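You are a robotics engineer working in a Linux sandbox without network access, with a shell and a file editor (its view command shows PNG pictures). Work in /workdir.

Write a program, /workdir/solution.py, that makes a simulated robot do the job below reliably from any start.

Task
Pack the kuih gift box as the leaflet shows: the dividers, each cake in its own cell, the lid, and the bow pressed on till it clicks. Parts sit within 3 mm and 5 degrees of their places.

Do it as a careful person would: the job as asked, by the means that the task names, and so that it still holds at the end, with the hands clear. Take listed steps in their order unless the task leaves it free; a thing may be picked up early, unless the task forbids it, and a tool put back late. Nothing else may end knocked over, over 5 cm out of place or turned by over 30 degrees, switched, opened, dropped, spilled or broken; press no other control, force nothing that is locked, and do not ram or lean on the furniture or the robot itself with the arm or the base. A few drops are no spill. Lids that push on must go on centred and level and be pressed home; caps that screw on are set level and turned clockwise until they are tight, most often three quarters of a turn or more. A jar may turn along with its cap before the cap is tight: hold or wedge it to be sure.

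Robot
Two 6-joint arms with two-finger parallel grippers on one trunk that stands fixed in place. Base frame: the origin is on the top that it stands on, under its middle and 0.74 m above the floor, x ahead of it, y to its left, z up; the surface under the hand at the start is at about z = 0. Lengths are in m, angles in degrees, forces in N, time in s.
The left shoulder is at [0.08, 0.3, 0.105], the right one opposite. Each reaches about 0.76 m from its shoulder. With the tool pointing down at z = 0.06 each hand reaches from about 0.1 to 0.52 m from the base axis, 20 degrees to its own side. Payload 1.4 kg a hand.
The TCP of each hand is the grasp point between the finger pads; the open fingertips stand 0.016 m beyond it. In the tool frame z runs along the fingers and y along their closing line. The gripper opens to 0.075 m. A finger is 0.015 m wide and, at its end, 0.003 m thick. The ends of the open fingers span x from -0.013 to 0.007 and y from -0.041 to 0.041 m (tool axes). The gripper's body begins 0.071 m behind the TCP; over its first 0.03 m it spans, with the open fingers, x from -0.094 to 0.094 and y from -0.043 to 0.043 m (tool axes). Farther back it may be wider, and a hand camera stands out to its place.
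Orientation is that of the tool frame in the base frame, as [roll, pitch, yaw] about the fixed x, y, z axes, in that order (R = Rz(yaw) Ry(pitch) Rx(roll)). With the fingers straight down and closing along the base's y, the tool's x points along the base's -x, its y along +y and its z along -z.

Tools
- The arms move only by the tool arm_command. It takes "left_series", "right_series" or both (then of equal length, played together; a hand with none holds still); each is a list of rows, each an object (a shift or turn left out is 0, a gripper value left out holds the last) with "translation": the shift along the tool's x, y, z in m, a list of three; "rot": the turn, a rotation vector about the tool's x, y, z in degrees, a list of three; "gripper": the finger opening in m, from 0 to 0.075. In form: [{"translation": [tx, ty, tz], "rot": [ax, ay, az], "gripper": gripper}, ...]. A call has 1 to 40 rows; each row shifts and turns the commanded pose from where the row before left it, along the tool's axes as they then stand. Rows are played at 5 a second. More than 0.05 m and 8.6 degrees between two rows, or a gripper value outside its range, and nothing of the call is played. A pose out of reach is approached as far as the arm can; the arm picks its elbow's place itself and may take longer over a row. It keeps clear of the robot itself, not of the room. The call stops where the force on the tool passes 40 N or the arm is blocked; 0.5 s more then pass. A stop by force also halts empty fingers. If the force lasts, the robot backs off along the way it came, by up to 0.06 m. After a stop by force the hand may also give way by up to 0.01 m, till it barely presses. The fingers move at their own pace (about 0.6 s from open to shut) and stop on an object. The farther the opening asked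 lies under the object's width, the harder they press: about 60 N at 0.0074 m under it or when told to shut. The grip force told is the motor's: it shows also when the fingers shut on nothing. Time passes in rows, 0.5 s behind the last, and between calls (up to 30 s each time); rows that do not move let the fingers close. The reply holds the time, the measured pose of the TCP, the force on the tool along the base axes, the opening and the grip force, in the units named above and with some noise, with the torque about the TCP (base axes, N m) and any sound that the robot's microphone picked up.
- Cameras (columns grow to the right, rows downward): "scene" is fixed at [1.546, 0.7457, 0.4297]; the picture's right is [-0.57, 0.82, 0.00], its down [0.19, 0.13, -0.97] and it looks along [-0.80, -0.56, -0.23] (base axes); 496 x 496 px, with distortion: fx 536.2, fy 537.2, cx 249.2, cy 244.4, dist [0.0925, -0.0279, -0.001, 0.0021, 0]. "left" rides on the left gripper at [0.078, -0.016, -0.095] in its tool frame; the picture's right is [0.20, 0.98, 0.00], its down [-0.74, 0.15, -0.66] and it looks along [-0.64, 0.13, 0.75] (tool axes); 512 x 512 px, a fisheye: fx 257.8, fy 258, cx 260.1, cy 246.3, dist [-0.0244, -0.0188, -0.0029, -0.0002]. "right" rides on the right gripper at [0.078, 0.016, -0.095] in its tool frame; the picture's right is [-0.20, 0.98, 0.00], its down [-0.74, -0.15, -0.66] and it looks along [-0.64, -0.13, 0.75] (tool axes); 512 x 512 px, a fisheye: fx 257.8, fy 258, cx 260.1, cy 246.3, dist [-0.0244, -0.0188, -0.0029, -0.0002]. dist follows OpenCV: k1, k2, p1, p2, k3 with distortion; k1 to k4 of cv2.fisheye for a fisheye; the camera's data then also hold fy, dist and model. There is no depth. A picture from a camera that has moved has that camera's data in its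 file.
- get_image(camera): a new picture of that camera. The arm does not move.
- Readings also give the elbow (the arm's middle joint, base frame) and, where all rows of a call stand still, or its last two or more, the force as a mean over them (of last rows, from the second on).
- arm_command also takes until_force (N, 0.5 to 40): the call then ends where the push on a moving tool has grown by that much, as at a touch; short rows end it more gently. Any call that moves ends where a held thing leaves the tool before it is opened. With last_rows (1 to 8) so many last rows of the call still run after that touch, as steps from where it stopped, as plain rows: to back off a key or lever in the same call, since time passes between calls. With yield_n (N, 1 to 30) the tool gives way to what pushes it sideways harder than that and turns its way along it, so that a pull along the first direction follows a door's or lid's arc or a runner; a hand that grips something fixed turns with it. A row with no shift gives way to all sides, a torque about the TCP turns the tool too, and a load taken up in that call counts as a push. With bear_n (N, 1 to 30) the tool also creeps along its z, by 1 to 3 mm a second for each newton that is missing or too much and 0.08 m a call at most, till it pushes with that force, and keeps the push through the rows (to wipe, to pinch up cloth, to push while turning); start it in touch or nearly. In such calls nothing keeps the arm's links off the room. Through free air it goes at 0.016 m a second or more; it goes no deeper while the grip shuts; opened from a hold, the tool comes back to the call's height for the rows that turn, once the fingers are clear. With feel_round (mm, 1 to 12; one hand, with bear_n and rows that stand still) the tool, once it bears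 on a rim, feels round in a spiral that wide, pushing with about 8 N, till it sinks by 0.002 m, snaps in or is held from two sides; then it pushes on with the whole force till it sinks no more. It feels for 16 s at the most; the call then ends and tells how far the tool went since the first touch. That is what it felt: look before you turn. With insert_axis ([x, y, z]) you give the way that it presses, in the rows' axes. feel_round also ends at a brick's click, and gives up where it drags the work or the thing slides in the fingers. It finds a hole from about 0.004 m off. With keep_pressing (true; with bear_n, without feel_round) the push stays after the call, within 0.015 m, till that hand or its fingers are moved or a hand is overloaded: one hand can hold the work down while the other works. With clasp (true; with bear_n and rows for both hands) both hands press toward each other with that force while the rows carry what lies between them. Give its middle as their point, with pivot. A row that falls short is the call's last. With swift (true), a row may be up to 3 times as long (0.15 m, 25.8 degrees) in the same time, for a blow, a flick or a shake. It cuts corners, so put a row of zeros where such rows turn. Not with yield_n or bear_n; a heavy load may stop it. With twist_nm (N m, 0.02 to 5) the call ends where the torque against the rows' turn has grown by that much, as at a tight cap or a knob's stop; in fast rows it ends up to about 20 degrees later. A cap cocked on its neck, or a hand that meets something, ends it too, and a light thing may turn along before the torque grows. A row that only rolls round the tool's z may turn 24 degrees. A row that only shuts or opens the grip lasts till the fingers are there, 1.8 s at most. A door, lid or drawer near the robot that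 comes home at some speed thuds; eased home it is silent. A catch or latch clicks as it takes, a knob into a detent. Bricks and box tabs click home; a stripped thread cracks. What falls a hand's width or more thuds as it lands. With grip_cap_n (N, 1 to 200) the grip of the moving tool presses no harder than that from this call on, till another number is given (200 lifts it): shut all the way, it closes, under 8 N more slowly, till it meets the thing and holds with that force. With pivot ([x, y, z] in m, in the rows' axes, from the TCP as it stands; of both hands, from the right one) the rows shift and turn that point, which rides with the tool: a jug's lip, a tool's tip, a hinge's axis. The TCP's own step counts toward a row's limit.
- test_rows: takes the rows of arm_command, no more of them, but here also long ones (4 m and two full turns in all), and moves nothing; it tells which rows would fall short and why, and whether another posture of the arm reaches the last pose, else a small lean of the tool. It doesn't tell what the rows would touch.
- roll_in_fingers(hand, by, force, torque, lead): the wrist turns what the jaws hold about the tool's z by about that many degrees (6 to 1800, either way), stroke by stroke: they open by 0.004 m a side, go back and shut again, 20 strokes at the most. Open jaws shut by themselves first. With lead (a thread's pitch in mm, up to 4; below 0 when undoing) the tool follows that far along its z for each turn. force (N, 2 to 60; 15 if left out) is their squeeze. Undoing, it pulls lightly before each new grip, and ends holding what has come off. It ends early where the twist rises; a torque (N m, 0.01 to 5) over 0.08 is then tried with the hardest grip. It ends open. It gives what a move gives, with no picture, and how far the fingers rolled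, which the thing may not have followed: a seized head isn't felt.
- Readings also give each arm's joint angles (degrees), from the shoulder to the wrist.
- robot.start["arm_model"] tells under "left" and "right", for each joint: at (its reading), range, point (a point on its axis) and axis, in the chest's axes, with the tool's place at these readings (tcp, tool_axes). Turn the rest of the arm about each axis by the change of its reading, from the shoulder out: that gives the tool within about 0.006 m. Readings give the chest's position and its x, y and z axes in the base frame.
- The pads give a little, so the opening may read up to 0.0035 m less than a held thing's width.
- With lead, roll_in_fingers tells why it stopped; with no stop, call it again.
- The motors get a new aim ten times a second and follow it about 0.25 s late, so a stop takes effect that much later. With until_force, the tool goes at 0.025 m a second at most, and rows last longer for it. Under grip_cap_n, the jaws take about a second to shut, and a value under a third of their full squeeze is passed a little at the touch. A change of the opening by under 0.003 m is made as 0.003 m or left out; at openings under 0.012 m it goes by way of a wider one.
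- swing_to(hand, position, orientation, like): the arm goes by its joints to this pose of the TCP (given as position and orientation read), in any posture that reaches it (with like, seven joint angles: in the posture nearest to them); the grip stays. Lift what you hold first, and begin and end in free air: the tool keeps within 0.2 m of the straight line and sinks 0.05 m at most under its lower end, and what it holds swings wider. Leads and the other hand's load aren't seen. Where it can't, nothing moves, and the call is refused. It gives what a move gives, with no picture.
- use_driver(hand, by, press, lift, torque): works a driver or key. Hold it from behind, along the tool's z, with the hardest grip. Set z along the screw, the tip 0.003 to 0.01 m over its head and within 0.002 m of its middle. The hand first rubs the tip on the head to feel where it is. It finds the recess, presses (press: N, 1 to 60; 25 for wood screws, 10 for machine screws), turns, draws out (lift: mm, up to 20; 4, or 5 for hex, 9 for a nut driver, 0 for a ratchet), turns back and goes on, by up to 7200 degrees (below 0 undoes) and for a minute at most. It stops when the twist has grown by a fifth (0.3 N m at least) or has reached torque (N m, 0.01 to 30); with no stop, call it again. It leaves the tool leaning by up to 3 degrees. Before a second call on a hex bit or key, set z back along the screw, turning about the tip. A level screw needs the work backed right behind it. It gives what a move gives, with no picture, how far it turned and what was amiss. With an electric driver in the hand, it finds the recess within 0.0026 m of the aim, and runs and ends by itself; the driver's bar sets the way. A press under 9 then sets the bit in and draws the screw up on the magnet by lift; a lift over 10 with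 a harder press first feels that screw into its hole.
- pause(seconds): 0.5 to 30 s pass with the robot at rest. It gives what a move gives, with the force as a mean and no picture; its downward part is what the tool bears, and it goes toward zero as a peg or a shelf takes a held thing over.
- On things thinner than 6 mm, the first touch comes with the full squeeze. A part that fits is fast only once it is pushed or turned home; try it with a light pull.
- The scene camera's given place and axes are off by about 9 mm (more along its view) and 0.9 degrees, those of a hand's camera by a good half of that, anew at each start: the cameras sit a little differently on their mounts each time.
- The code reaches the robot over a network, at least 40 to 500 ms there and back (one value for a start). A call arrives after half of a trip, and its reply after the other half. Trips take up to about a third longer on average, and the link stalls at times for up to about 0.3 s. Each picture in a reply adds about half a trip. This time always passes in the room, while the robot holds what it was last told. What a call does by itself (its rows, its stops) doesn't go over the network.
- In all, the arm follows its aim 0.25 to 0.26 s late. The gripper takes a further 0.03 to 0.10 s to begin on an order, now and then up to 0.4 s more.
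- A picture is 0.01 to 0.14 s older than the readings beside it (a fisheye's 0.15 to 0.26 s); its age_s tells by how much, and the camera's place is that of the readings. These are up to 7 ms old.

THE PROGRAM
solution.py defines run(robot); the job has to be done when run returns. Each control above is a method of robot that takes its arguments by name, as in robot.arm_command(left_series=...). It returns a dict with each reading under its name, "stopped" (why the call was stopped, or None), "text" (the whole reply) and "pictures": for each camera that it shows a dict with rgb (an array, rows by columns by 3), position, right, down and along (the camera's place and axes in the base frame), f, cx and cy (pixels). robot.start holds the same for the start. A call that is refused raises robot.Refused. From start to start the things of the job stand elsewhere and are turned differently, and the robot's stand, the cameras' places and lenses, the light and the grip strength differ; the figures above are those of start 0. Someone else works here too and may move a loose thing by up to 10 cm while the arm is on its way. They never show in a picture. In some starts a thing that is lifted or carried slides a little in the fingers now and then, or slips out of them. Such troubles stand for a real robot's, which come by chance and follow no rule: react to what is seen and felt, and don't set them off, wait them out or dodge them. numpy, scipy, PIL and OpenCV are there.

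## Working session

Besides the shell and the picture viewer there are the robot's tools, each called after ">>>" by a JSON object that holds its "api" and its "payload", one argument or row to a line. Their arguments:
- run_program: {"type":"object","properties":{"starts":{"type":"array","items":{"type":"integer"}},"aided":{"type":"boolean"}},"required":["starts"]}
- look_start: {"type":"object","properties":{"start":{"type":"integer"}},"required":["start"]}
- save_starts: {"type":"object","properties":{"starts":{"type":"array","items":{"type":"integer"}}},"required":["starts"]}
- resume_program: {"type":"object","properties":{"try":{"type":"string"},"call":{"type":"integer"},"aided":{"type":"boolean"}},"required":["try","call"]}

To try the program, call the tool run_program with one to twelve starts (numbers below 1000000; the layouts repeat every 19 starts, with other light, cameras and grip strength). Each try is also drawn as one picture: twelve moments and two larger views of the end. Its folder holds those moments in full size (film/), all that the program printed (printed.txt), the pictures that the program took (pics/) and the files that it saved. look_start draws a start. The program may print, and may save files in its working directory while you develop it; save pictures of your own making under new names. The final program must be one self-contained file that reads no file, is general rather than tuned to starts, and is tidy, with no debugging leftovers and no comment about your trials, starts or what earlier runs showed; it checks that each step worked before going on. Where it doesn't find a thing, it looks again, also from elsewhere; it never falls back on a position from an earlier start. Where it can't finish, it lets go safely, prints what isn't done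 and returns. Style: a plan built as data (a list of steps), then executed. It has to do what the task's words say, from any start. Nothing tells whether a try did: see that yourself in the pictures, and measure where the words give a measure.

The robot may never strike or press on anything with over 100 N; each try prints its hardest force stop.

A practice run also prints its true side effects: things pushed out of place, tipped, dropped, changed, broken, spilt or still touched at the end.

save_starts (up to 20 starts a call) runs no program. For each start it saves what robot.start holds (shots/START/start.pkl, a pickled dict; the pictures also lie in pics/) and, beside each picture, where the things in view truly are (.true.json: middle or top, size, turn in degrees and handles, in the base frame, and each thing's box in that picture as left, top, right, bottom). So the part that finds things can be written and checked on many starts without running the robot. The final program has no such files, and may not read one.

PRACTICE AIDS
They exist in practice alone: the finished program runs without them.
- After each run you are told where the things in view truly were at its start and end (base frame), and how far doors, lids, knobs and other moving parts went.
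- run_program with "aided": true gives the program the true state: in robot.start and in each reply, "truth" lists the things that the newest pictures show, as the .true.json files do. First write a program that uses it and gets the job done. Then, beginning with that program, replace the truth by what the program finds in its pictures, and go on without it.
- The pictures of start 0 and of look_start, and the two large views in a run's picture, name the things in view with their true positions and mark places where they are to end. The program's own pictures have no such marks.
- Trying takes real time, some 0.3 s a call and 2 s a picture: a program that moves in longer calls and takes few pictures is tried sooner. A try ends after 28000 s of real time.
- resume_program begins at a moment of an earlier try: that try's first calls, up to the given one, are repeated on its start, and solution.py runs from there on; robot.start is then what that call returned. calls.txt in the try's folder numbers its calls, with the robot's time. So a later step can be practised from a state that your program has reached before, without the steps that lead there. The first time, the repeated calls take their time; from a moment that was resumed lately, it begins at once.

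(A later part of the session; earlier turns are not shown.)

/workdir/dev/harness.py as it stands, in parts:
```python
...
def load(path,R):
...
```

```bash
cd /workdir/dev; cat src/e_eye.py src/f_arm.py src/g_world.py
```

```text
IN_PADS = spread(3, .4, 3, .5, 3, .5)           # how far a held thing may slide unnoticed, in the tool's axes


class Thing(Node):
    """A thing on the table. Its pose counts once it is found; it is missed while it is not seen where it was."""

    def __init__(self, belief, kind):
        super().__init__(belief, None, np.eye(4), np.zeros(6))
        self.kind, self.shape, self.bulk = kind, SHAPES[kind], BULKS[kind]
        self.found, self.missed, self.seen, self.merit = False, False, -2, 0.
        self.family, self.home = kind.split()[-1], None
        self.period = PERIODS.get(kind, 90) * DEG

    def put(self, parent, pose, sigma):
        super().put(parent, pose, sigma)
        self.shape = (TOPS if isinstance(parent, Thing) and self.kind in TOPS else SHAPES)[self.kind]

    def play(self):
        """The ways in which a held thing may slide in the pads, in its own axes; the lid may also spin."""
        return np.c_[adjoint(inv(self.local)) * IN_PADS, spread(.3, .3, .3, .1, .1, 3 * (self.kind == 'lid')) * np.eye(6)]

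    def squeeze(self, opening):
        """A cake or the bow gives way between the pads."""
        if self.family in ('cake', 'bow'):
            shape = SHAPES[self.kind]
            self.shape = shape.squeezed(self.local[1, :3], np.clip(opening / 2 / shape.high[1], .5, 1))


GROUND = Shape([('table', brick((-1500, 1500), (-1500, 1500), (-10, 0)))])
WOBBLE = spread(.6, .6, .6, .15, .15, .15)      # what the arm's model leaves unexplained in a new posture
BLUR = spread(.25, .25, .25, .12, .12, .12)     # what a match gets wrong however clear the picture is
NUDGE = spread(3, 3, .3, .1, .1, 3)             # how far a resting thing may have been pushed unnoticed


class Eye:
    """One hand's tool and camera as nodes of the filter."""

    def __init__(self, belief, side, start):
        self.belief, self.side = belief, side
        self.chain = Chain(start['arm_model'][side], np.round(start['chest position'], 3))
        picture = start['pictures'][side]
        axes = np.array([picture['right'], picture['down'], picture['along']]).T
        read = self.told(start)
        self.flange = Flange(belief, self.chain, self.chain.joints(read))
        self.tool = Node(belief, self.flange, np.eye(4), WOBBLE)
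        mount = inv(read) @ frame(picture['position'], Rotation.from_matrix(axes).as_matrix())
        self.camera = Node(belief, self.tool, mount, spread(3.5, 3.5, 3.5, .5, .5, .5))
        self.opening, self.balance, self.view = start[side + '_width'], PALETTE[0], None

    def told(self, reply):
        turn = Rotation.from_euler('xyz', reply[self.side + '_orientation'], degrees=True)
        return frame(reply[self.side + '_position'], turn.as_matrix())

    def moved(self, q):
        """Takes in new motor angles: the gears' play changes sides and the unexplained error fades."""
        flange, change = self.flange, q - self.flange.q
        flange.q, flange.lash = q, np.clip(flange.lash - change[0], -flange.LASH, flange.LASH)
        keep = np.exp(-norm(change) / .6)
        self.tool.local = twist(keep * untwist(self.tool.local))
        self.belief.loosen(self.tool, WOBBLE * np.sqrt(1 - keep ** 2), keep)

    def take(self, picture, empty):
        """Makes a picture the current view; empty fingers in it tell how the camera sits."""
        self.view = View(picture, self.camera.pose, self.balance)
        self.balance, hand = self.view.balance, hand_shape(round(self.opening / MM * 2) / 2)
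        self.fingers = None
        if empty:
            self.fingers = match = self.match(self.tool, hand, [], spread(.3, .3, .3, .1, .1, .1))
            if match.share > .5:
                self.accept(self.tool, match, spread(.5, .3, .5, .5, .5, .5))
        self.view.cover(hand, inv(self.camera.local))

    def relation(self, node):
        """How a node's pose as the camera sees it depends on the filter's state."""
        return adjoint(inv(node.pose)) @ (node.jacobian() - self.camera.jacobian())

    def scene(self, things):
        seen_from = inv(self.camera.pose)
        return [(GROUND, seen_from)] + [(thing.shape, seen_from @ thing.pose) for thing in things]

    def match(self, node, shape, others, slack):
        J = self.relation(node)
        doubt = J @ self.belief.cover @ J.T + covariance(slack)
        return Match(self.view, shape, inv(self.camera.pose) @ node.pose, doubt, self.scene(others))

    def accept(self, node, match, blur=BLUR, slack=None):
        """Feeds a match to the filter. One that disagrees with it is put down to the thing having moved."""
        J, soften = self.relation(node), np.linalg.inv(np.eye(6) + match.weight * blur ** 2)
        weight, pull = soften @ match.weight, soften @ match.pull
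        doubt = J @ self.belief.cover @ J.T
        scaled = np.linalg.solve(np.eye(6) + weight @ doubt, pull)
        rest = match.offset - doubt @ scaled
        match.surprise = scaled @ doubt @ scaled + rest @ weight @ rest
        if slack is not None and match.surprise > 20:
            self.belief.loosen(node, slack)
        self.belief.fuse(J, weight, pull)
# ---------------------------------------------------------------- moving

class Setback(Exception):
    """A move or a check did not go as meant; the things in doubt are looked for and the step is tried afresh."""

    def __init__(self, what, *doubted):
        super().__init__(what)
        self.doubted = doubted


FRICTION = np.array([.14, .35, .13, .2, .22, .17]) * DEG     # how far each joint trails its command
STIFFNESS = 550                                              # of the arm in touch (N a metre)


class Arm(Eye):
    """One arm. Poses are true ones in the base frame, except aim: the commanded pose, as the robot reads it."""

    def __init__(self, robot, belief, side):
        super().__init__(belief, side, robot.start)
        self.robot, self.aim, self.lead = robot, self.told(robot.start), np.zeros(6)
        self.held, self.reply, self.clicks, self.shunned = None, robot.start, 0, []
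        self.camera_y = round(self.camera.local[1, 3] / MM)

    @property
    def q(self):
        return self.flange.q

    @property
    def pose(self):
        return self.tool.pose

    @property
    def force(self):
        return np.array(self.reply.get(self.side + '_mean force', self.reply[self.side + '_ft_force']))

    @property
    def squeeze(self):
        return self.reply[self.side + '_grip_force']

    def joints_for(self, poses):
        return self.flange.joints_for(poses)

    def strain(self, q):
        """How awkward each posture is: 0 at best, infinite where a joint is at its end or the reach runs out."""
        room = np.minimum(q - self.chain.low, self.chain.high - q) / DEG
        room[..., 2] = np.minimum(room[..., 2], (q[..., 2] / DEG - 10) / 2)
        dislike = sum(6 * np.exp(-(norm(q - shunned) / .25) ** 2) for shunned in self.shunned)
        return np.where(room.min(-1) > 1, (4 / (np.maximum(room, 1) + 3)).sum(-1) - .4 + dislike, np.inf)

    def balls(self, q, opening=None):
        """Balls that fill the hand and the arm's links in each posture."""
        opening = self.opening if opening is None else opening
        hand = carry(self.flange.pose_at(q), hand_balls(round(opening / MM), self.camera_y))
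        parts = np.array([0, .4, .7, 1, 1.2, 1.45, 1.7, 2, 2.5])
        links = np.maximum(1 - abs(parts[:, None] - np.arange(4)), 0) @ self.chain.links(q)
        radii = np.broadcast_to(np.array([50, 40, 40, 55, 65, 55, 45, 42, 42])[:, None] * MM, links.shape[:-1] + (1,))
        return np.concatenate([hand, np.concatenate([links, radii], -1)], -2)

    def send(self, poses, grip=None, **options):
        """Commands these poses, one a row; tells why the robot stopped short, if it did."""
        steps = untwist(inv(np.r_[[self.aim], poses[:-1]]) @ poses)
        rows = [dict(translation=step[:3].tolist(), rot=(step[3:] / DEG).tolist()) for step in steps]
        if grip is not None:
            rows[0]['gripper'] = float(np.clip(grip, 0, .075))
        for first in range(0, len(rows), 40):
            self.reply = self.robot.arm_command(**{self.side + '_series': rows[first:first + 40]}, **options)
            self.aim = poses[min(first + 40, len(rows)) - 1]
            self.moved(self.chain.joints(self.told(self.reply)))
            self.opening = self.reply[self.side + '_width']
            self.clicks += any(sound in str(self.reply.get('heard')) for sound in ('snap', 'click'))
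            balked = 'out of reach' in self.reply['text']
            if balked:
                self.shunned.append(self.chain.joints(poses[-1]))
            if self.reply['stopped'] or balked:
                self.aim, self.lead = self.told(self.reply), np.zeros(6)
                return self.reply['stopped'] or 'out of reach'

    def follow(self, path, stride, free=False, **options):
        """Moves through these postures by at most stride a row, leading each joint by its friction."""
        path = np.r_[[self.q], path]
        fine = np.concatenate([np.linspace(a, b, 12)[1:] for a, b in zip(path, path[1:])])
        start, leads = self.chain.joints(self.aim), [self.lead]
        for change in np.diff(fine, axis=0, prepend=path[:1]):
            leads.append(np.clip(leads[-1] + 3 * change, -FRICTION, FRICTION))
        fine = np.r_[[start], fine + leads[1:] + np.linspace(1, 0, len(fine))[:, None] * (start - self.q - self.lead)]
        poses = self.chain.tool(fine)
        steps = untwist(inv(poses[:-1]) @ poses[1:])
        way = np.r_[0, np.cumsum(np.maximum(norm(steps[:, :3]) / stride,
                                            norm(steps[:, 3:]) / min(stride * 5, 7.5 * DEG)) + 1e-9)]
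        marks = np.linspace(0, way[-1], int(way[-1]) + 2)[1:]
        if way[-1] > 2:
            marks = np.r_[marks[0] / 3, marks[:-1], marks[-1] - marks[0] / 3, marks[-1]]
        rows = np.stack([np.interp(marks, way, joint) for joint in fine.T], -1)
        rows = np.r_[rows, rows[-1:].repeat(2 * free, 0)]
        self.lead = leads[-1]
        stopped = self.send(self.chain.tool(rows), **options)
        if free and not stopped:
            self.aim = self.chain.tool(rows[-1] + .3 * (self.q + self.lead - rows[-1]))
        return stopped

    def line(self, *goals, stride=.01, **options):
        """Moves the tool straight to each of these poses in turn."""
        poses = [between(a, b, np.linspace(0, 1, 9)[1:]) for a, b in zip([self.pose, *goals], goals)]
        path = self.joints_for(np.concatenate(poses) @ inv(self.tool.local))
        if path[-1, 2] < 2 * DEG or (path[3:] < self.chain.low).any() or (path[3:] > self.chain.high).any():
            raise Setback('the way is out of reach')
        return self.follow(path, stride, **options)

    def miss(self, goal, lever=.04):
        """How far the tool is from a pose; height counts half, a turn as it shows at the end of the lever."""
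        return np.hypot(norm((goal - self.pose)[:3, 3] * [1, 1, .5]), lever * apart(goal, self.pose)[1])

    def settle(self, goal, within=.8 * MM, lever=.04):
        """Brings the tool to rest closely at a pose in free air."""
        for _ in range(5):
            if self.miss(goal, lever) < within:
                return
            if self.line(goal, free=True) or (self.pose - goal)[2, 3] > 5 * MM and self.force[2] > 10:
                raise Setback('the hand met something')

    def press(self, force):
        """Leans straight down, harder and harder, till the tool bears this force or something clicks."""
        clicks = self.clicks
        for _ in range(16):
            depth = np.clip((force + 2 - self.force[2]) / STIFFNESS, 3 * MM, 8 * MM)
            if self.send((shift(z=-depth) @ self.aim)[None].repeat(3, 0)) or self.clicks > clicks or self.force[2] > force:
                break
        self.send(between(self.aim, shift(z=-2 * MM) @ self.told(self.reply), [.25, .5, .75, 1]))
        return self.clicks > clicks

    def grip(self, opening, force=200):
        """Moves the fingers till they rest, pressing with no more than this force."""
        self.send(self.aim[None].repeat(2 if force > 8 else 5, 0), grip=opening, grip_cap_n=force)
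        for _ in range(4):
            before = self.opening
            if abs(before - opening) < 1.6 * MM or self.squeeze > min(force, 40) * .7:
                break
            self.send(self.aim[None].repeat(2, 0))
            if abs(self.opening - before) < .4 * MM:
                break
# ---------------------------------------------------------------- the table

STOCK = ['box', 'tray', 'rack', 'leaflet', 'lid', 'bow', 'red cake'] + 2 * [
    'yellow divider', 'white divider', 'pink cake', 'yellow cake', 'blue cake', 'green cake']
CELL = 6 * MM
GRID = np.stack(np.meshgrid(np.arange(-.05, 1.05, CELL), np.arange(-.75, .75, CELL), indexing='ij'), -1)
ROUGH = spread(15, 15, .5, .1, .1, 12)          # how well a thing's pose is known when it is first spotted
ASKEW = spread(3, 3, 3, 3, 3, 3)
IN_SLOTS = spread(.4, 1.5, 3, 1, 2, 1)
SNUG = spread(.3, .3, .3, .1, .1, .3)


class World:
    """Both arms, and everything on the table as far as it is known."""

    def __init__(self, robot):
        self.robot, self.belief = robot, Belief()
        self.arms = [Arm(robot, self.belief, side) for side in ('left', 'right')]
        self.things = [Thing(self.belief, kind) for kind in STOCK]
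        self.box, self.tray, self.rack, self.leaflet, self.lid, self.bow = self.things[:6]
        self.probe = Node(self.belief, None, np.eye(4), ROUGH)
        self.bare = np.zeros(GRID.shape[:2], bool)
        self.looks = 0

    def found(self, *but):
        return [thing for thing in self.things if thing.found and thing not in but]

    def other(self, arm):
        return self.arms[arm is self.arms[0]]

    def look(self, arm, *wanted):
        """Takes a picture with this hand, follows the things that are known and seeks those that are not.

        Tells whether the wanted things were all seen in it.
        """
        arm.take(self.robot.get_image(camera=arm.side)['pictures'][arm.side], arm.held is None)
        self.looks += 1
        self.mask_robot(arm)
        if arm.held:
            arm.held.squeeze(arm.opening)
        eye = arm.camera.pose[:3, 3]
        things = [thing for thing in self.things if not self.covered(thing)]
        for thing in sorted(things, key=lambda t: (t is not self.box, -t.shape.radius / norm(t.pose[:3, 3] - eye))):
            if thing.found:
                self.track(arm, thing, thing in wanted)
        for thing in things:
            if not thing.found:
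                self.seek(arm, thing, .64)
            elif (thing.missed or thing in wanted and thing.merit < .8) and thing.parent is None:
                self.seek(arm, thing, max(.72, thing.merit + .06))
        self.chart(arm)
        return all(thing.seen == self.looks for thing in wanted)

    def mask_robot(self, arm):
        view, seen_from, other = arm.view, inv(arm.camera.pose), self.other(arm)
        view.cover(TRUNK, seen_from)
        for *centre, radius in carry(seen_from, other.balls(other.q)):
            size = np.arcsin(min((radius + .012) / norm(centre), 1)) * view.focus[0] * 1.15
            cv2.circle(view.clear, view.project(np.array(centre)).round().astype(int).tolist(), int(size), 0, -1)

    def judge(self, arm, node, shape, others, slack):
        """Matches a shape near a node's pose, and rates the match by its edges and its tints."""
        match = arm.match(node, shape, others, slack)
        pose = inv(arm.camera.pose) @ node.pose @ twist(match.offset)
        match.area, match.agrees = arm.view.agreement(shape, pose, arm.scene(others))
        match.merit = min((match.share + min(match.agrees, .9)) / 2, match.share + .17) * (match.length > 60)
        return match

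    def blur(self, thing):
        return BLUR * (8 if thing in (self.tray, self.rack, self.leaflet) else 1)

    def covered(self, thing):
        return self.lid.parent is self.box and self.box in (thing, thing.parent) and thing not in (self.lid, self.bow)

    def holder(self, thing):
        return next((arm for arm in self.arms if arm.held is thing), None)

    def slack(self, thing):
        """How far a thing may have moved unnoticed, by where it is."""
        if self.holder(thing):
            return thing.play()
        return dict(divider=IN_SLOTS, lid=ASKEW, bow=ASKEW).get(thing.family, NUDGE) if thing.parent is self.box else NUDGE

    def track(self, arm, thing, wanted):
        """Refines a thing's pose if the picture shows it, and marks it as missed if it should but does not."""
        slack = self.slack(thing)
        match = self.judge(arm, thing, thing.shape, self.found(thing), slack / 3)
        believed = best = thing.local
        for sunk in (0, .009, .018) if self.holder(thing) else (0,):
            if wanted and match.merit < (.65 if sunk else .8):
                thing.local = believed @ shift(z=-sunk)
                wide = self.judge(arm, thing, thing.shape, self.found(thing), 2.5 * slack)
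                if wide.merit > max(match.merit + .1, .72) and wide.length > .6 * match.length:
                    match, best = wide, thing.local
                    self.belief.loosen(thing, 2.5 * slack)
        thing.local = best
        thing.merit = match.merit
        if match.merit > .62 or match.share > .45 + 30 / (match.length + 1):
            arm.accept(thing, match, self.blur(thing), slack)
            thing.missed, thing.seen = False, self.looks
        elif match.area > 400 and match.length > 90 and match.merit < .45 or match.area > 150 and match.agrees < .25:
            thing.missed = thing is not self.leaflet

    def unexplained(self, arm, thing, others):
        """The pixels that show neither the robot nor a known thing that could be taken for this one."""
        view, clear = arm.view, arm.view.clear
        view.clear = clear.copy()
        for known in others:
            if not known.missed and known not in (self.box, self.lid) and (known is not self.tray or 'cake' not in thing.kind):
                view.cover(known.shape, inv(arm.camera.pose) @ known.pose, 2)
        free, view.clear = view.clear, clear
        return free

    def places(self, step):
        places = GRID[::step, ::step].reshape(-1, 2)
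        if self.leaflet.found:
            places = places[(places - self.leaflet.pose[:2, 3]) @ self.leaflet.pose[:2, 0] > -.25]
        return places

    def seek(self, arm, thing, least):
        """Looks for a thing anywhere in the picture, and takes the best match with more than the least merit."""
        kind = 'full rack' if thing is self.rack else thing.kind
        if 'divider' in kind and not self.rack.found or 'cake' in kind and not self.tray.found:
            return
        others = [other for other in self.found(thing) if other.parent is not thing]
        shape, look, best = SHAPES[kind], LOOKS[kind], None
        places = self.places(3 if thing is self.leaflet else 2 if thing in (self.box, self.tray) else 1)
        for pose, score in arm.view.spot(look, arm.camera.pose, self.unexplained(arm, thing, others), places, 4):
            if norm(pose[:3, 3] - arm.camera.pose[:3, 3]) > .8 or thing is self.leaflet and score < .68:
                continue
            for turn in [0] if look[0] or kind in ('bow', 'red cake') else [0, 30, 60]:
                guess = pose @ flat(0, 0, turn * DEG, self.level(kind, pose))
                self.probe.put(None, guess, ROUGH)
                match = self.judge(arm, self.probe, shape, others, SNUG)
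                fit = guess @ twist(match.offset)
                if DEBUG and kind in DEBUG:
                    print('   seek', kind, fit[:2, 3].round(2), 'sc %.2f sh %.2f len %d area %d agr %.2f' % (score, match.share, match.length, match.area, match.agrees))
                if match.merit > least and not any(twin.kind == kind and norm((twin.pose - fit)[:3, 3]) < .015 for twin in others):
                    least, best = match.merit, (guess, match)
            if least > .88:
                break
        if best:
            known, yaw = thing.found, yaw_of(thing.pose)
            thing.put(None, best[0], ROUGH)
            arm.accept(thing, best[1], self.blur(thing))
            if known:
                thing.relabel(np.round((yaw - yaw_of(thing.pose)) / thing.period) * thing.period)
            thing.found, thing.missed, thing.seen, thing.merit = True, False, self.looks, least
            if thing is self.rack and not known:
                self.fill_rack()

    def fill_rack(self):
        for kind, y in SLOTS:
            divider = next(thing for thing in self.things if thing.kind == kind and not thing.found)
            divider.put(self.rack, self.rack.pose @ shift(0, y * MM, 6 * MM), spread(2, .5, .3, .5, .1, .3))
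            divider.found = True

    def level(self, kind, pose):
        """The height of what a thing of this kind stands on at this place."""
        for holder, height in ((self.tray, 4 * MM), (self.box, FLOOR)):
            if holder.found and holder.kind != kind and (abs((inv(holder.pose) @ pose)[:2, 3]) < holder.shape.high[0]).all():
                return height
        return 0.

    def chart(self, arm):
        """Notes the spots of the table that this picture shows to be bare."""
        if any(thing.seen == self.looks for thing in self.things):
            points = apply(inv(arm.camera.pose), np.insert(GRID, 2, 0, -1))
            bare = cv2.erode(arm.view.tints['table'] * arm.view.clear, np.ones((5, 5)))
            self.bare |= (arm.view.sample(bare, arm.view.project(points)) > .8) & (norm(points) < .7)

    @staticmethod
    def cells(points):
        """Where points lie on the grid, as pixels."""
        return ((points[..., :2] - GRID[0, 0]) / CELL)[..., ::-1]

    def floor_plan(self, *but, balls=()):
        """For each spot of the grid, how far it is from the table's edge, the things on it and these balls."""
        def fill(image, points):
            return cv2.fillConvexPoly(image, cv2.convexHull(self.cells(points).round().astype(np.int32)), 1)

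        standing = [apply(thing.pose, thing.bulk.corners[0]) for thing in self.found() if thing.parent is None]
        spanned, taken = np.zeros((2, *self.bare.shape), np.uint8)
        self.bare |= cv2.dilate(fill(spanned, np.concatenate(standing)), np.ones((9, 9))) > 0
        for thing in self.found(*but):
            for corners in thing.bulk.corners * (thing.parent not in but):
                fill(taken, apply(thing.pose, corners))
        for ball in balls:
            if ball[2] - ball[3] < RIM + 8 * MM:
                cv2.circle(taken, self.cells(ball).round().astype(int).tolist(), round(ball[3] / CELL), 1, -1)
        table = cv2.morphologyEx(self.bare.astype(np.uint8), cv2.MORPH_CLOSE, np.ones((15, 15)))
        taken[TRUNK.gap(np.eye(4), np.insert(GRID, [2, 2], .02, -1)[..., None, :]) < 0] = 1
        return cv2.distanceTransform(table * (1 - taken), cv2.DIST_L2, 5) * CELL
```

```bash
cd /workdir/dev; cat src/h_moves.py; cat xf.py harness.py dry.py dall.sh all.txt res.sh lg.sh
```

```text
# ---------------------------------------------------------------- getting about

def leaning(tilt):
    """The tool pointing down and ahead along x, tilted by so many degrees from upright."""
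    return about(1, np.pi - np.asarray(tilt) * DEG)


def raised(poses, up, back=0.):
    return shift(z=up) @ poses @ shift(z=-back)


def stance(arm, heading, out, up, tilt):
    """The posture with the TCP at this heading (degrees), distance and height from the arm's base."""
    return arm.chain.joints(frame(arm.chain.base) @ about(2, np.asarray(heading) * DEG) @ shift(out, 0, up) @ leaning(tilt))


TUCKED = (.2, .32, 45)
# Where each hand looks from when things are sought: heading toward the other arm, distance, height, tilt.
LOOKOUTS = [(0, .22, .32, 45), (35, .28, .25, 22), (65, .27, .25, 22), (35, .3, .32, 50), (-10, .28, .25, 22)]
FAR_LOOKOUTS = [(heading, out, up, tilt) for out, up, tilt in ((.45, .2, 40), (.3, .17, 10), (.56, .16, 45))
                for heading in (20, 45, -5, 70, -30, 90)]
TRAVEL = np.array([.45, .35, .3, .2, .15, .1])      # roughly how far each joint carries the hand (m a radian)


class Mover(World):
    """Moves the arms so that they keep clear of everything."""

    def __init__(self, robot):
        super().__init__(robot)
        self.dice = np.random.default_rng(1)

    def room(self, arm, q, opening=None, but=(), load=None, alone=False):
        """The least gap between the arm in each posture, with its load, and anything else."""
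        balls, other = arm.balls(q, opening), self.other(arm)
        hand, own = balls[..., :-9, :], balls[..., -9:-6, :]
        balls = np.delete(balls, -9, -2)
        if load is not None:
            balls = np.concatenate([carry(arm.flange.pose_at(q) @ load[1], load[0].bulk.balls), balls], -2)
        theirs = other.balls(other.q)[np.r_[0, 1, -25:0]]
        gaps = [(balls[..., 2] - balls[..., 3]).min(-1), TRUNK.gap(np.eye(4), np.delete(balls, [-8, -7], -2))]
        for some, more, spare in [(hand, own, .01)] + [(balls[..., ::2, :], theirs, .05)] * (not alone):
            apart = norm(some[..., :, None, :3] - more[..., None, :, :3]) - some[..., 3:] - more[..., None, :, 3]
            gaps.append(apart.min((-1, -2)) - spare)
        for thing in self.found(arm.held, *but):
            gaps.append(thing.bulk.gap(thing.pose, balls) - .008 * (thing is self.leaflet))
        return np.min(gaps, 0)

    def route(self, arm, goal, margin=.014):
        """The shortest clear way to a posture over straight stretches of the joints, or None."""
        load = arm.held and (arm.held, arm.held.local)
        ends = np.array([arm.q, goal])
        tools, rooms = arm.flange.pose_at(ends), self.room(arm, ends, load=load)
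        lifted = [arm.joints_for(raised(tools, up, back)) for up, back in ((.02, .02), (.04, 0), (.05, .05), (.1, .05), (.15, .15))]
        headings = np.sort(ends[:, 0]) / DEG + [-40, 40]
        drawn = stance(arm, *self.dice.uniform([headings[0], .2, .1, 10], [headings[1], .55, .35, 55], (40, 4)).T)
        drawn[:, 4:] = self.dice.random((40, 1)) * ends[self.dice.integers(2, size=40), 4:]
        stops = np.concatenate([*lifted, stance(arm, ends[:, 0] / DEG, *TUCKED), drawn])
        stops = stops[np.isfinite(arm.strain(stops))]
        stops = np.r_[ends, stops[self.room(arm, stops, load=load) > margin]]
        lengths = norm((stops[:, None] - stops) * TRAVEL) + .03
        checked = set()
        while True:
            before = dijkstra(lengths, indices=1, return_predecessors=True)[1]
            if before[0] < 0:
                return None
            way = [0]
            while way[-1] != 1:
                way.append(before[way[-1]])
            for a, b in set(zip(way, way[1:])) - checked:
                q = np.linspace(stops[a], stops[b], int(lengths[a, b] / .012) + 2)
                away = norm(arm.flange.pose_at(q)[:, None, :3, 3] - tools[:, :3, 3])
                if (self.room(arm, q, load=load) < np.minimum((rooms - MM + .15 * away).min(1), margin)).any():
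                    lengths[a, b] = lengths[b, a] = 0
                    break
                checked.add((a, b))
            else:
                return stops[way[1:]]

    def go(self, arm, goal, grip=None):
        """Travels to a posture."""
        way = self.route(arm, goal)
        if way is None:
            raise Setback('no clear way')
        for q in way:
            if arm.follow([q], .025 if arm.held else .04, free=True, grip=grip):
                raise Setback('the arm was stopped on its way')

    def park(self, arm):
        """Tucks an arm in, turned away from the other one."""
        q = stance(arm, np.array([40, 25, 10, -5, -20, -35]) * np.sign(arm.chain.base[1]), *TUCKED)
        q = q[np.argmax(np.minimum(self.room(arm, q), .025))]
        if norm(q - arm.q) > .1:
            self.go(arm, q)

    def use(self, arm):
        """Gets the other arm out of this one's way."""
        self.park(self.other(arm))
        return arm

    def rise(self):
        """Lifts both hands from where they start, before anything is known of the table."""
        for arm in self.arms:
            arm.follow([stance(arm, arm.q[0] / DEG, *place) for place in ((.33, .2, 15), (.22, .32, 45))], .04)

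    def complete(self):
        return all(thing.found and not thing.missed for thing in self.things)

    def scan(self, lookouts, done):
        """Looks from one lookout after the other until done says so."""
        for arm in self.arms:
            for k, (heading, *place) in enumerate(lookouts):
                q = stance(arm, -heading * np.sign(arm.chain.base[1]), *place)
                if done():
                    return True
                if np.isfinite(arm.strain(q)) and self.room(arm, q, .075) > .02 and self.route(arm, q) is not None:
                    self.go(arm, q, grip=(.075, .05, .03, .015)[k % 4])
                    self.look(arm)
            self.go(arm, stance(arm, 0, *TUCKED))
        return done()

    def vantages(self, arm, point):
        """Postures from which this hand's camera has the point in free view, the best first."""
        heading = np.arctan2(*(point - arm.chain.base)[1::-1])
        turn, tilt, far = self.dice.uniform([-40, 0, .2], [40, 55, .5], (300, 3)).T
        poses = (frame(point) @ about(2, heading + turn * DEG) @ leaning(tilt)
                 @ frame(far[:, None] * [.25, 0, -.97] - arm.camera.local[:3, 3]))
        q = arm.joints_for(poses)
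        cost = arm.strain(q) + 8 * far + tilt / 60 + self.dice.random(300) * .5
        best = np.argsort(cost)[:min(40, np.isfinite(cost).sum())]
        best = best[self.room(arm, q[best]) > .025]
        return [(cost[k], arm, q[k]) for k in best]

    def inspect(self, thing):
        """Looks at a thing from close by, from elsewhere if need be, and at last all over the table."""
        for _ in range(3):
            choices = [choice for arm in self.arms for choice in self.vantages(arm, thing.pose[:3, 3])[:1]]
            if choices:
                _, arm, q = min(choices, key=lambda choice: choice[0])
                self.go(self.use(arm), q)
                if self.look(arm, thing):
                    return
        thing.missed = True
        if not any(self.scan(lookouts, lambda: not thing.missed) for lookouts in (LOOKOUTS, FAR_LOOKOUTS)):
            raise Setback(f'the {thing.kind} is nowhere to be seen')

    def survey(self):
        """Finds everything, and learns on the way how the arms and cameras truly stand."""
        self.scan(LOOKOUTS, lambda: False)
        if self.leaflet.found:
            self.scan(FAR_LOOKOUTS, lambda: all(thing.found for thing in self.things))
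        missing = [thing.kind for thing in self.things if not thing.found]
        if missing:
            raise Setback('not found: ' + ', '.join(missing))
import sys;sys.path.insert(0,'/workdir/dev')
from harness import *
def job(W):
    try:W.rise();W.persist(W.survey);steps(W,range(15));print('ALL DONE')
    except Setback as e:print('GAVE UP',e);ck(W,'fail')
    W.let_go()
def run(robot):main(robot,job)
"""dev: runs a function on a Packer with logging, drawn pictures, checkpoints and a recording."""
import sys,os,time,traceback,pickle,copy;sys.path.insert(0,'/workdir/dev')
import sol,dbg,cv2,numpy as np
from sol import *
from rec import Recorder,Replay
np.set_printoptions(precision=1,suppress=True,linewidth=200)
U=spread(1,1,1,1,1,1)
LOG=[];CFG=dict(out='.',draw=True,base=0)
def log(*a):LOG.append(' '.join(str(x) for x in a))
def say(*a):log(*a);print(*a)
def calls(R):return CFG['base']+(len(R.log) if isinstance(R,Recorder) else R.n)
def patch(cls,name):
    def deco(f):
        old=getattr(cls,name);old=getattr(old,'orig',old)
        def new(s,*a,**k):return f(old,s,*a,**k)
        new.orig=old;setattr(cls,name,new)
    return deco
@patch(World,'look')
def _(f,W,arm,*wanted):
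    r=f(W,arm,*wanted)
    log('look',W.looks,arm.side,dbg.tracks(W,wanted) if wanted else '','MISSED '+','.join(dbg.short(t) for t in W.things if t.missed) if any(t.missed for t in W.things) else '', 'inhand %s'%(untwist(arm.held.local)/U) if arm.held else '')
    if CFG['draw']:cv2.imwrite(f"{CFG['out']}/L{W.looks:03d}.jpg",dbg.draw(W,arm,sol),[1,88])
    return r
@patch(World,'judge')
def _(f,W,arm,node,*a):
    m=f(W,arm,node,*a);node.latest=dbg.Brief(m);return m
@patch(Arm,'send')
def _(f,a,poses,grip=None,**kw):
    try:r=f(a,poses,grip,**kw);return r
    except Exception as e:r=repr(e);raise
    finally:
        if 'r' in locals():
            e=a.told(a.reply)
            ex=[x for x in a.reply['text'].split('\n') if not x.startswith(('left','right','time','chest'))]
            log(' ',calls(a.robot),'t%.0f'%a.reply['time'],a.side[0],len(poses),'p',a.pose[:3,3]*1e3,'lag',(poses[-1]-e)[:3,3]*1e3,'F',a.force,'w%.1f g%.1f'%(a.opening*1e3,a.reply[a.side+'_grip_force']),r or '',' '.join(ex)[:200])
@patch(Arm,'follow')
def _(f,a,path,stride,**kw):
    r=f(a,path,stride,**kw);g=a.chain.tool(np.array(path[-1]));e=a.chain.tool(a.q)
    LOG[-1]+=' miss %s %.1f'%((e-g)[:3,3]*1e3,sol.apart(e,g)[1]/DEG);return r
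@patch(Setback,'__init__')
def _(f,e,*a):
    f(e,*a);log('SETBACK',a[0])
class P(pickle.Pickler):
    def persistent_id(s,o):
        if isinstance(o,(Recorder,Replay)):return 'robot'
        if isinstance(o,(View,Match)):return 'none'
        if isinstance(o,Shape):return 'none'
        if isinstance(o,Step):return PLAN.index(o) if o in PLAN else None
        if isinstance(o,dict) and 'pictures' in o:return 'reply'
def ck(W,name):
    log('CK',name,calls(W.robot))
    with open(f"{CFG['out']}/ck_{name}.pkl",'wb') as f:P(f).dump((calls(W.robot),W))
def load(path,R):
    class Un(pickle.Unpickler):
        def persistent_load(s,i):return PLAN[i] if isinstance(i,int) else dict(robot=R,none=None,reply=R.start)[i]
    CFG['base'],W=Un(open(path,'rb')).load()
    for t in W.things:t.shape,t.bulk,t.family=(TOPS if t.parent is W.box and t.kind in TOPS else SHAPES)[t.kind],BULKS[t.kind],t.kind.split()[-1]
    W.setbacks=0
    for t in W.things:t.home=getattr(t,'home',None);t.seen=t.seen or -2
    for t in W.things:t.period=PERIODS.get(t.kind,90)*DEG
    for a in W.arms:a.shunned=getattr(a,'shunned',[])
    return W
def main(robot,job,out='.',resume=None):
    CFG.update(out=out,base=0);LOG.clear()
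    R=robot if isinstance(robot,Replay) else Recorder(robot);W=load('/workdir/runs/'+resume,R) if resume else Packer(R);t0=time.time()
    try:job(W)
    except Replay.End as e:print('replay ends at',e)
    except Exception:
        print(traceback.format_exc()[-(60 if 'too many' in traceback.format_exc()[-40:] else 500):])
    print('real %.0fs cpu %.0fs looks %d calls %d'%(time.time()-t0,time.process_time(),W.looks,calls(R)))
    open(out+'/log.txt','w').write('\n'.join(LOG)+'\n')
    if R is not robot:R.save();ck(W,'end')
    return W
def err(W,way):return untwist(inv(W.box.pose@way.place)@way.thing.pose)/U
@patch(Packer,'way')
def _(f,W,step,things=None):
    w=f(W,step,things)
    if things is None:log('WAY',step.kind,w and '%s %.1f tilt %.0f at %s'%(w.arm.side,w.cost,np.arccos(-w.grasp[2,2])/DEG,w.grasp[:3,3]*1e3))
    return w
@patch(Packer,'sits')
def _(f,W,step,*a):
    t=W.packed.get(step)
    if t is None or t.parent is not W.box:return f(W,step,*a)
    last=[t.pose];put=t.put
    t.put=lambda *x:(last.append(t.pose),put(*x))
    try:r=f(W,step,*a)
    finally:del t.put
    T=inv(W.seat(t,step.place))@(last[-1] if len(last)>1 else t.pose)
    log('SITS',step.kind,r,T[:3,3]*1e3,'%.1f %.1f'%(np.arccos(min(T[2,2],1))/DEG,wrap(yaw_of(T),np.pi/2)/DEG));return r
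@patch(Packer,'stand')
def _(f,W,steps,*a):
    t=time.process_time();r=f(W,steps,*a)
    log('STAND',len(steps),r and '%s %s %.0f -> %s %.0f rel %.0f'%(r[1].side,r[0][0,:2,3]*1e3,yaw_of(r[0][0])/DEG,r[0][-1,:2,3]*1e3,yaw_of(r[0][-1])/DEG,r[3]/DEG),'%.0fs'%(time.process_time()-t));return r
@patch(Packer,'haul')
def _(f,W,thing,lack,*but):
    t=time.process_time();h=f(W,thing,lack,*but)
    log('HAUL',thing.kind,len(but),'lack %.0f'%(1e3*lack(thing.pose)),h and '%s o%.0f cost %.0f tilt %.0f at %s by %s left %.0f'%(h.arm.side,h.opening*1e3,h.cost*1e3,np.arccos(-h.poses[0,2,2])/DEG,(inv(h.path[0])@h.poses[0])[:2,3]*1e3,(h.path[-1]-h.path[0])[:2,3]*1e3,1e3*lack(h.path[-1])),'%.0fs'%(time.process_time()-t));return h
def steps(W,ks):
    for k in ks:ck(W,k);W.do(PLAN,k)
"""dry planning from survey checkpoints: moves are supposed to work."""
from why import *
def dry(run,upto=15):
    W=get(run,0);LOG.clear();out=[]
    for a in W.arms:a.flange.q=stance(a,25*np.sign(a.chain.base[1]),*TUCKED)
    def stage(steps,haul=None):
        s=W.stand(steps,haul)
        if s:W.box.local=s[0][-1]@about(2,s[3]);out.append('BOX%s(%.0f,%.0f)'%(s[1].side[0],*W.box.pose[:2,3]*100))
        elif haul:out.append('NOBOX')
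    def stroke(h):
        t=h.thing;t.home=t.pose if t.home is None else t.home;t.local=h.path[-1];out.append('%s%s%.0f/%.0f'%(t.kind.upper(),h.arm.side[0]+'s'*int(h.opening>0),norm((h.path[-1]-h.path[0])[:2,3])*100,np.arccos(-h.poses[0,2,2])/DEG))
    def pack(step,ahead):
        if step in W.packed:return
        w=W.choose(step,ahead);W.packed[step]=w.thing;w.thing.put(W.box,W.box.pose@w.place,SNUG)
        out.append('%s%.0f:%.1f'%(w.arm.side[0],np.arccos(-w.grasp[2,2])/DEG,w.cost) if step.family!='cake' or w.cost>2.5 else '.')
    W.stage,W.stroke,W.pack=stage,stroke,pack;W.persist=lambda j,*a:j(*a);t0=time.time()
    try:
        for k in range(upto):W.do(PLAN,k)
    except Setback as e:out.append('FAIL %s'%e)
    print(run[4:],*out,'%.0fs'%(time.time()-t0),flush=True);return W
if __name__=='__main__':
    for r in sys.argv[1:]:dry(r)
#!/bin/bash
cd /workdir/dev; export OMP_NUM_THREADS=1 OPENBLAS_NUM_THREADS=1
tr ' ' '\n' < all.txt | xargs -P2 -n1 python3 dry.py 2>&1 | sort -k1.6n | sed 's/ \. \. \./ …/g; s/there is no way to take the/no way/; s/ to its place//'
053_start0 053_start1 028_start2 053_start3 055_start4 055_start5 055_start6 055_start7 055_start8 053_start9 055_start10 054_start11 055_start12 056_start13 056_start14 056_start15 056_start16 056_start17 056_start18
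#!/bin/bash
# res.sh RUN k0 [k1]: builds a solution that resumes at step k0
cd /workdir/dev; sed "s/RUN/$1/; s/K0/$2/g; s/K1/${3:-15}/" xr.py > /tmp/xr.py; python3 build.py /tmp/xr.py; grep "CK $2 " ../runs/$1/log.txt
#!/bin/bash
# lg.sh RUN from-pattern n : compact log
sed 's/ miss.*//; s/stopped in row \([0-9]*\) ([a-z ]*): the held thing left the tool.*/LEFT@\1/; s/; the commanded pose.*//; s/lag \[[^]]*\] //; s/  */ /g; s/\[ /[/g' ../runs/$1/log.txt | grep -A${3:-30} -m1 -- "$2" | cut -c1-${W:-150}
```

```bash
cd /workdir/dev; cat rl.py why.py dbg.py top.py | head -120; ls ../runs | tail -12; ls ../runs/058_start0 | head -80; W=170 ./lg.sh 058_start0 'CK 4' 30
```

```text
"""rl.py RUN k look0 look1: replays a try from checkpoint k with the current code, as far as the calls agree."""
from harness import *
import os,re
run,k,a,b=sys.argv[1],sys.argv[2],int(sys.argv[3]),int(sys.argv[4])
R=Replay(f'/workdir/runs/{run}/rec.pkl');W=load(f'/workdir/runs/{run}/ck_{k}.pkl',R)
m=re.search(r"resume='(.*?)'",open(f'/workdir/runs/{run}/solution.py').read())
first=int(re.search(r'CK \w+ (\d+)',open(f'/workdir/runs/{run}/log.txt').read()).group(1)) if m else 0
R.n=CFG['base']-first;CFG.update(base=first,out='/tmp/rp');os.makedirs('/tmp/rp',exist_ok=True)
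old=World.look
def look(W,arm,*w):
    r=old(W,arm,*w)
    if W.looks>=b:raise Replay.End()
    return r
World.look=look
try:steps(W,range(int(k),15))
except (Replay.End,Setback) as e:print('end',e)
for l in LOG:
    if not l.startswith(' ') and not(l.startswith('look') and int(l.split()[1])<a):print(l[:200])
import sys
from harness import *
class R0:
    Refused=Exception;n=0
    def __init__(s,run):s.start=pickle.load(open(f'../runs/{run}/rec.pkl','rb'))[0]
def get(run,k):
    R=Replay(f'../runs/{run}/rec.pkl');return load(f'../runs/{run}/ck_{k}.pkl',R)
if __name__=='__main__':
  for run in sys.argv[1:]:
    W=get(run,'fail');print(run,'box',W.box.pose[:2,3]*1e3,yaw_of(W.box.pose)/DEG)
    for t in W.things:
        if t.family=='divider' and t not in W.packed.values():
            for a in W.arms:
                h=HOLDS[t.kind];e0=W.efforts(a,t.pose@h.grasps,PICK_LIFTS)+h.costs
                if np.isfinite(e0).any():print(' ',t.kind[:3],a.side,'near end %.3f'%min(norm(apply(t.pose,[(x,0,0)])[0,:2]-a.chain.base[:2]) for x in(-.0895,.0895)),'reach',np.isfinite(e0).sum(),'nobox',np.isfinite(W.picks(a,t,(W.box,))).sum(),'all',np.isfinite(W.picks(a,t)).sum())
import numpy as np,cv2
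def short(t):return ''.join(w[0] for w in t.kind.split()) if ' ' in t.kind else t.kind
def tracks(W,only=None):return ' '.join('%s:%d/%d/%d/%d'%(short(t),t.latest.share*100,t.latest.length,t.latest.area,t.latest.agrees*100) for t in (only or W.things) if hasattr(t,'latest') and t.latest.length>0)
def draw(W,a,S,scale=2):
    v=a.view;im=cv2.resize((255*np.clip(v.image[...,::-1]/255.,0,1)**.8).astype(np.uint8),None,fx=scale,fy=scale,interpolation=cv2.INTER_CUBIC)
    for t in W.found():
        pose=S.inv(a.camera.pose)@t.pose;o=S.Outline(v,t.shape,pose,a.scene(W.found(t)))
        for p in v.project(S.apply(pose,o.points)):
            cv2.circle(im,tuple(int(x) for x in np.round(((p+.5)*scale-.5)*16)),12,(255,255,0) if t.seen==W.looks else (0,0,255),-1,cv2.LINE_AA,4)
    return im[::-1,::-1].copy()
class Brief:
    def __init__(s,m):s.share,s.length,s.area,s.agrees=m.share,m.length,m.area,m.agrees
"""top views of worlds"""
from why import *
S=300
def top(W,title='',extra=()):
    im=np.full((330,400,3),255,np.uint8);P=lambda p:(int(200-p[1]*S),int(315-p[0]*S))
    plan=W.floor_plan(*W.found())
    yy,xx=np.mgrid[:330,:400];pts=np.stack([(315-yy)/S,(200-xx)/S],-1)
    im[View.sample(plan,W.cells(pts))>0]=(225,235,245)
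    for t in W.found():
        col=dict(box=(0,0,0),lid=(0,140,200),rack=(30,70,120),tray=(0,150,0),leaflet=(150,150,150),bow=(0,100,0)).get(t.kind,(200,0,0))
        for c in t.bulk.corners[:1] if t.kind in('leaflet','box','rack','tray','lid') else [np.concatenate(t.bulk.corners)]:
            h=cv2.convexHull(np.array([P(p) for p in apply(t.pose,c)],np.int32));cv2.polylines(im,[h],1,col,1)
    for a in W.arms:
        b=a.chain.base;cv2.circle(im,P(b),4,(0,0,255),-1);cv2.circle(im,P(b),int(.62*S),(200,200,255),1)
    for p in extra:cv2.circle(im,P(p),2,(255,0,255),-1)
    cv2.putText(im,title,(5,20),0,.6,(0,0,0),2);return im
def sheet(ims,c=4):
    ims=ims+[ims[0]*0]*(-len(ims)%c);cv2.imwrite('v.png',np.vstack([np.hstack(ims[i:i+c]) for i in range(0,len(ims),c)]))
if __name__=='__main__':
    sheet([top(get(r,0),r[4:]) for r in sys.argv[1:]])
056_start17
056_start18
057_start0
057_start11
057_start3
057_start9
058_start0
058_start9
059_start0
060_start0
061_start0
062_start9
L001.jpg
L002.jpg
L003.jpg
L004.jpg
L005.jpg
L006.jpg
L007.jpg
L008.jpg
L009.jpg
L010.jpg
L011.jpg
L012.jpg
L013.jpg
L014.jpg
L015.jpg
L016.jpg
L017.jpg
L018.jpg
L019.jpg
L020.jpg
L021.jpg
L022.jpg
L023.jpg
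L024.jpg
L025.jpg
L026.jpg
L027.jpg
L028.jpg
L029.jpg
L030.jpg
L031.jpg
L032.jpg
L033.jpg
L034.jpg
L035.jpg
L036.jpg
L037.jpg
L038.jpg
L039.jpg
L040.jpg
L041.jpg
L042.jpg
L043.jpg
L044.jpg
L045.jpg
L046.jpg
L047.jpg
L048.jpg
L049.jpg
L050.jpg
L051.jpg
L052.jpg
L053.jpg
L054.jpg
L055.jpg
L056.jpg
L057.jpg
L058.jpg
L059.jpg
L060.jpg
L061.jpg
L062.jpg
L063.jpg
L064.jpg
L065.jpg
L066.jpg
L067.jpg
L068.jpg
L069.jpg
L070.jpg
L071.jpg
L072.jpg
L073.jpg
L074.jpg
L075.jpg
L076.jpg
L077.jpg
L078.jpg
L079.jpg
L080.jpg
CK 4 167
HAUL rack 0 lack 64 left o0 cost 7 tilt 48 at [75.4 -32.7] by [48. -48.] left 0 0s
HAUL rack 1 lack 64 left o0 cost 7 tilt 48 at [75.4 -32.7] by [48. -48.] left 0 0s
 168 t289 l 11 p [611.5 170.9 66.9] F [-1.1 -0.2 -0.1] w0.0 g46.1 
look 54 left rack:91/336/0/0 
 170 t291 l 6 p [627.5 168.3 32.4] F [-2.1 -0.1 -0.4] w0.0 g46.2 
look 55 left rack:90/342/0/0 
 172 t293 l 3 p [629.8 167.9 25.4] F [-4.2 1. 1. ] w0.0 g45.4 
 173 t294 l 3 p [629.9 167.9 25.5] F [-2.1 -0. 0.2] w0.0 g46.2 
 174 t295 l 3 p [631.2 167.6 25. ] F [-3. 0.4 0.1] w0.0 g45.9 
 175 t296 l 3 p [632.3 167.4 26.7] F [-4.4 1.2 -0.7] w0.0 g46.2 
 176 t298 l 7 p [637.2 165.4 20.8] F [-0.8 -0.3 2.6] w0.0 g46.1 
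 177 t302 l 13 p [684.8 118.2 20.5] F [-7.7 3.2 0.6] w0.0 g46.0 
 178 t304 l 11 p [665.5 122.6 64.6] F [6.6 -2. 0.5] w0.0 g45.5 
 179 t306 l 4 p [692.1 123.5 99.1] F [-2.3 0.4 0.7] w0.0 g46.0 
look 56 left rack:92/300/0/0 
 181 t308 l 3 p [684.9 132.5 86. ] F [5.7 -1.5 -0.4] w0.0 g46.0 
look 57 left rack:86/506/0/0 
 183 t310 l 4 p [645.7 132. 128.5] F [6. -1.5 1.3] w0.0 g46.2 
look 58 left rack:74/410/0/0 
 185 t314 l 17 p [272.8 304.4 330.9] F [0.8 -1.2 1.6] w74.9 g0.1 
look 59 left MISSED rack 
 187 t317 l 10 p [285.3 135. 252.9] F [-0.7 1.9 -2.5] w49.9 g0.1 
look 60 left MISSED rack 
 189 t320 l 9 p [163.8 47.8 252.2] F [0.5 0.5 -0.9] w29.8 g0.2 
look 61 left MISSED rack 
 191 t323 l 10 p [297.4 126.8 328.8] F [-0.9 -0.6 -1.6] w14.7 g0.1 
look 62 left MISSED rack 
 193 t327 l 12 p [334.3 354.3 254.1] F [-1.6 -1.2 -2.3] w74.9 g0.1 
look 63 left MISSED rack 
 195 t330 l 8 p [254.2 301.8 329.6] F [-0.3 2.2 -2. ] w74.9 g0.1 
```

```bash
cd /workdir/dev; python3 mont.py ../runs/058_start0/L054.jpg ../runs/058_start0/L057.jpg -c 2 -s 0.8; cat mont.py
```

```text
import sys,cv2,numpy as np
def mont(files,out,cols=3,scale=1.0,crop=None,rot=False):
    ims=[]
    for f in files:
        im=cv2.imread(f) if isinstance(f,str) else f
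        if crop: im=im[crop[1]:crop[3],crop[0]:crop[2]]
        if rot: im=im[::-1,::-1]
        im=cv2.resize(im,None,fx=scale,fy=scale,interpolation=cv2.INTER_CUBIC if scale>1 else cv2.INTER_AREA)
        if isinstance(f,str): cv2.putText(im,f.split('/')[-1][:-4],(3,14),0,.5,(255,255,0),1)
        ims.append(im)
    H=max(i.shape[0] for i in ims);W=max(i.shape[1] for i in ims)
    ims=[np.pad(i,((0,H-i.shape[0]),(0,W-i.shape[1]),(0,0))) for i in ims]
    cols=min(cols,len(ims))
    while len(ims)%cols: ims.append(ims[0]*0)
    cv2.imwrite(out,np.vstack([np.hstack(ims[i:i+cols]) for i in range(0,len(ims),cols)]))
if __name__=='__main__':
    import argparse
    a=argparse.ArgumentParser();a.add_argument('f',nargs='+');a.add_argument('-c',type=int,default=3);a.add_argument('-s',type=float,default=1);a.add_argument('-k',type=int,nargs=4);a.add_argument('-r',action='store_true');a.add_argument('-o',default='/workdir/dev/v.png')
    a=a.parse_args();mont(a.f,a.o,a.c,a.s,a.k,a.r)
```

View /workdir/dev/v.png

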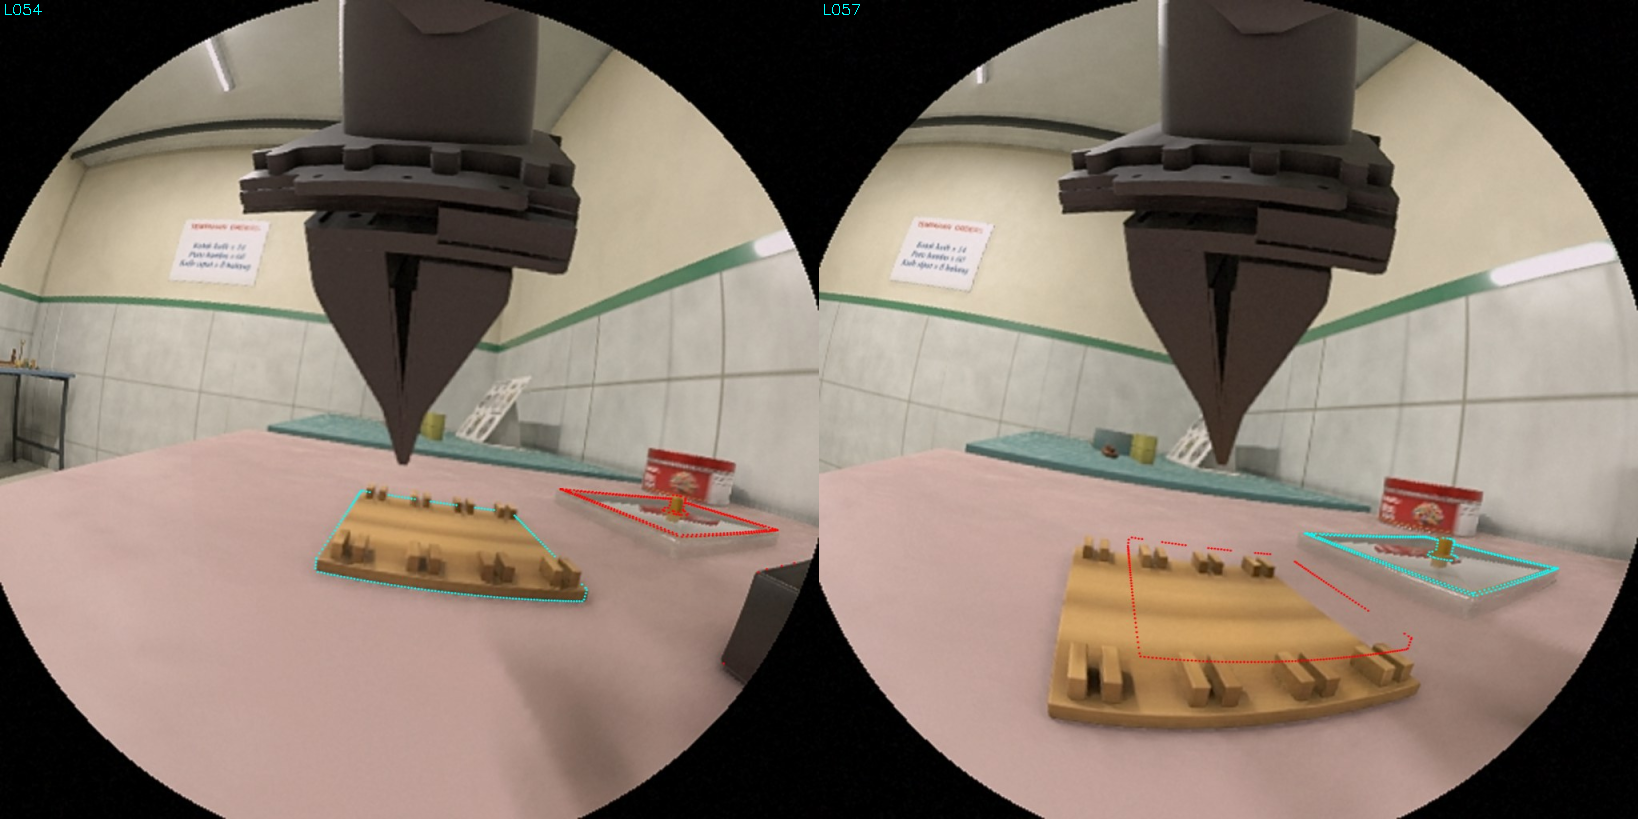

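```bash
cd /workdir/dev; ls ../shots | head -30; python3 - <<'E'
import json,glob
f=glob.glob('/workdir/shots/0/**/*scene*.true.json',recursive=True)[0]
d=json.load(open(f))
for t in (d if isinstance(d,list) else d.get('things',d)):
    if 'rest' in str(t.get('name')) or 'divider' in str(t.get('name')): print(t)
E
cat rec.py
```

```text
0
1
10
11
12
13
14
15
16
17
18
2
3
4
5
6
7
8
9
{'name': 'yellow divider', 'centre': [0.761, 0.117, 0.017], 'size': [0.179, 0.003, 0.022], 'yaw': 171.0, 'tilt': 0, 'foot_top_z': [0.006, 0.028], 'box': [180, 319, 248, 355]}
{'name': 'yellow divider', 'centre': [0.756, 0.085, 0.017], 'size': [0.179, 0.003, 0.022], 'yaw': 171.0, 'tilt': 0, 'foot_top_z': [0.006, 0.028], 'box': [169, 315, 236, 350]}
{'name': 'white divider', 'centre': [0.751, 0.054, 0.017], 'size': [0.179, 0.003, 0.022], 'yaw': 171.0, 'tilt': 0, 'foot_top_z': [0.006, 0.028], 'box': [159, 311, 226, 345]}
{'name': 'white divider', 'centre': [0.747, 0.022, 0.017], 'size': [0.179, 0.003, 0.022], 'yaw': 171.0, 'tilt': 0, 'foot_top_z': [0.006, 0.028], 'box': [148, 307, 217, 341]}
"""dev only: records every reply, so that a try can be replayed offline."""
import pickle,time,traceback,numpy as np,cv2
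class Recorder:
    def __init__(s,robot):s.robot=robot;s.start=robot.start;s.Refused=robot.Refused;s.log=[];s.truth={}
    def __getattr__(s,name):
        def call(**kw):
            r=getattr(s.robot,name)(**kw);s.log.append((name,kw,r));return r
        return call
    def save(s):pickle.dump((s.start,s.log),open('rec.pkl','wb'))
class Replay:
    class Refused(Exception):pass
    class End(BaseException):pass
    def __init__(s,path):s.start,s.log=pickle.load(open(path,'rb'));s.n=0
    def __getattr__(s,name):
        def call(**kw):
            if s.n>=len(s.log) or s.log[s.n][0]!=name:raise Replay.End(s.n)
            s.n+=1;return s.log[s.n-1][2]
        return call
```

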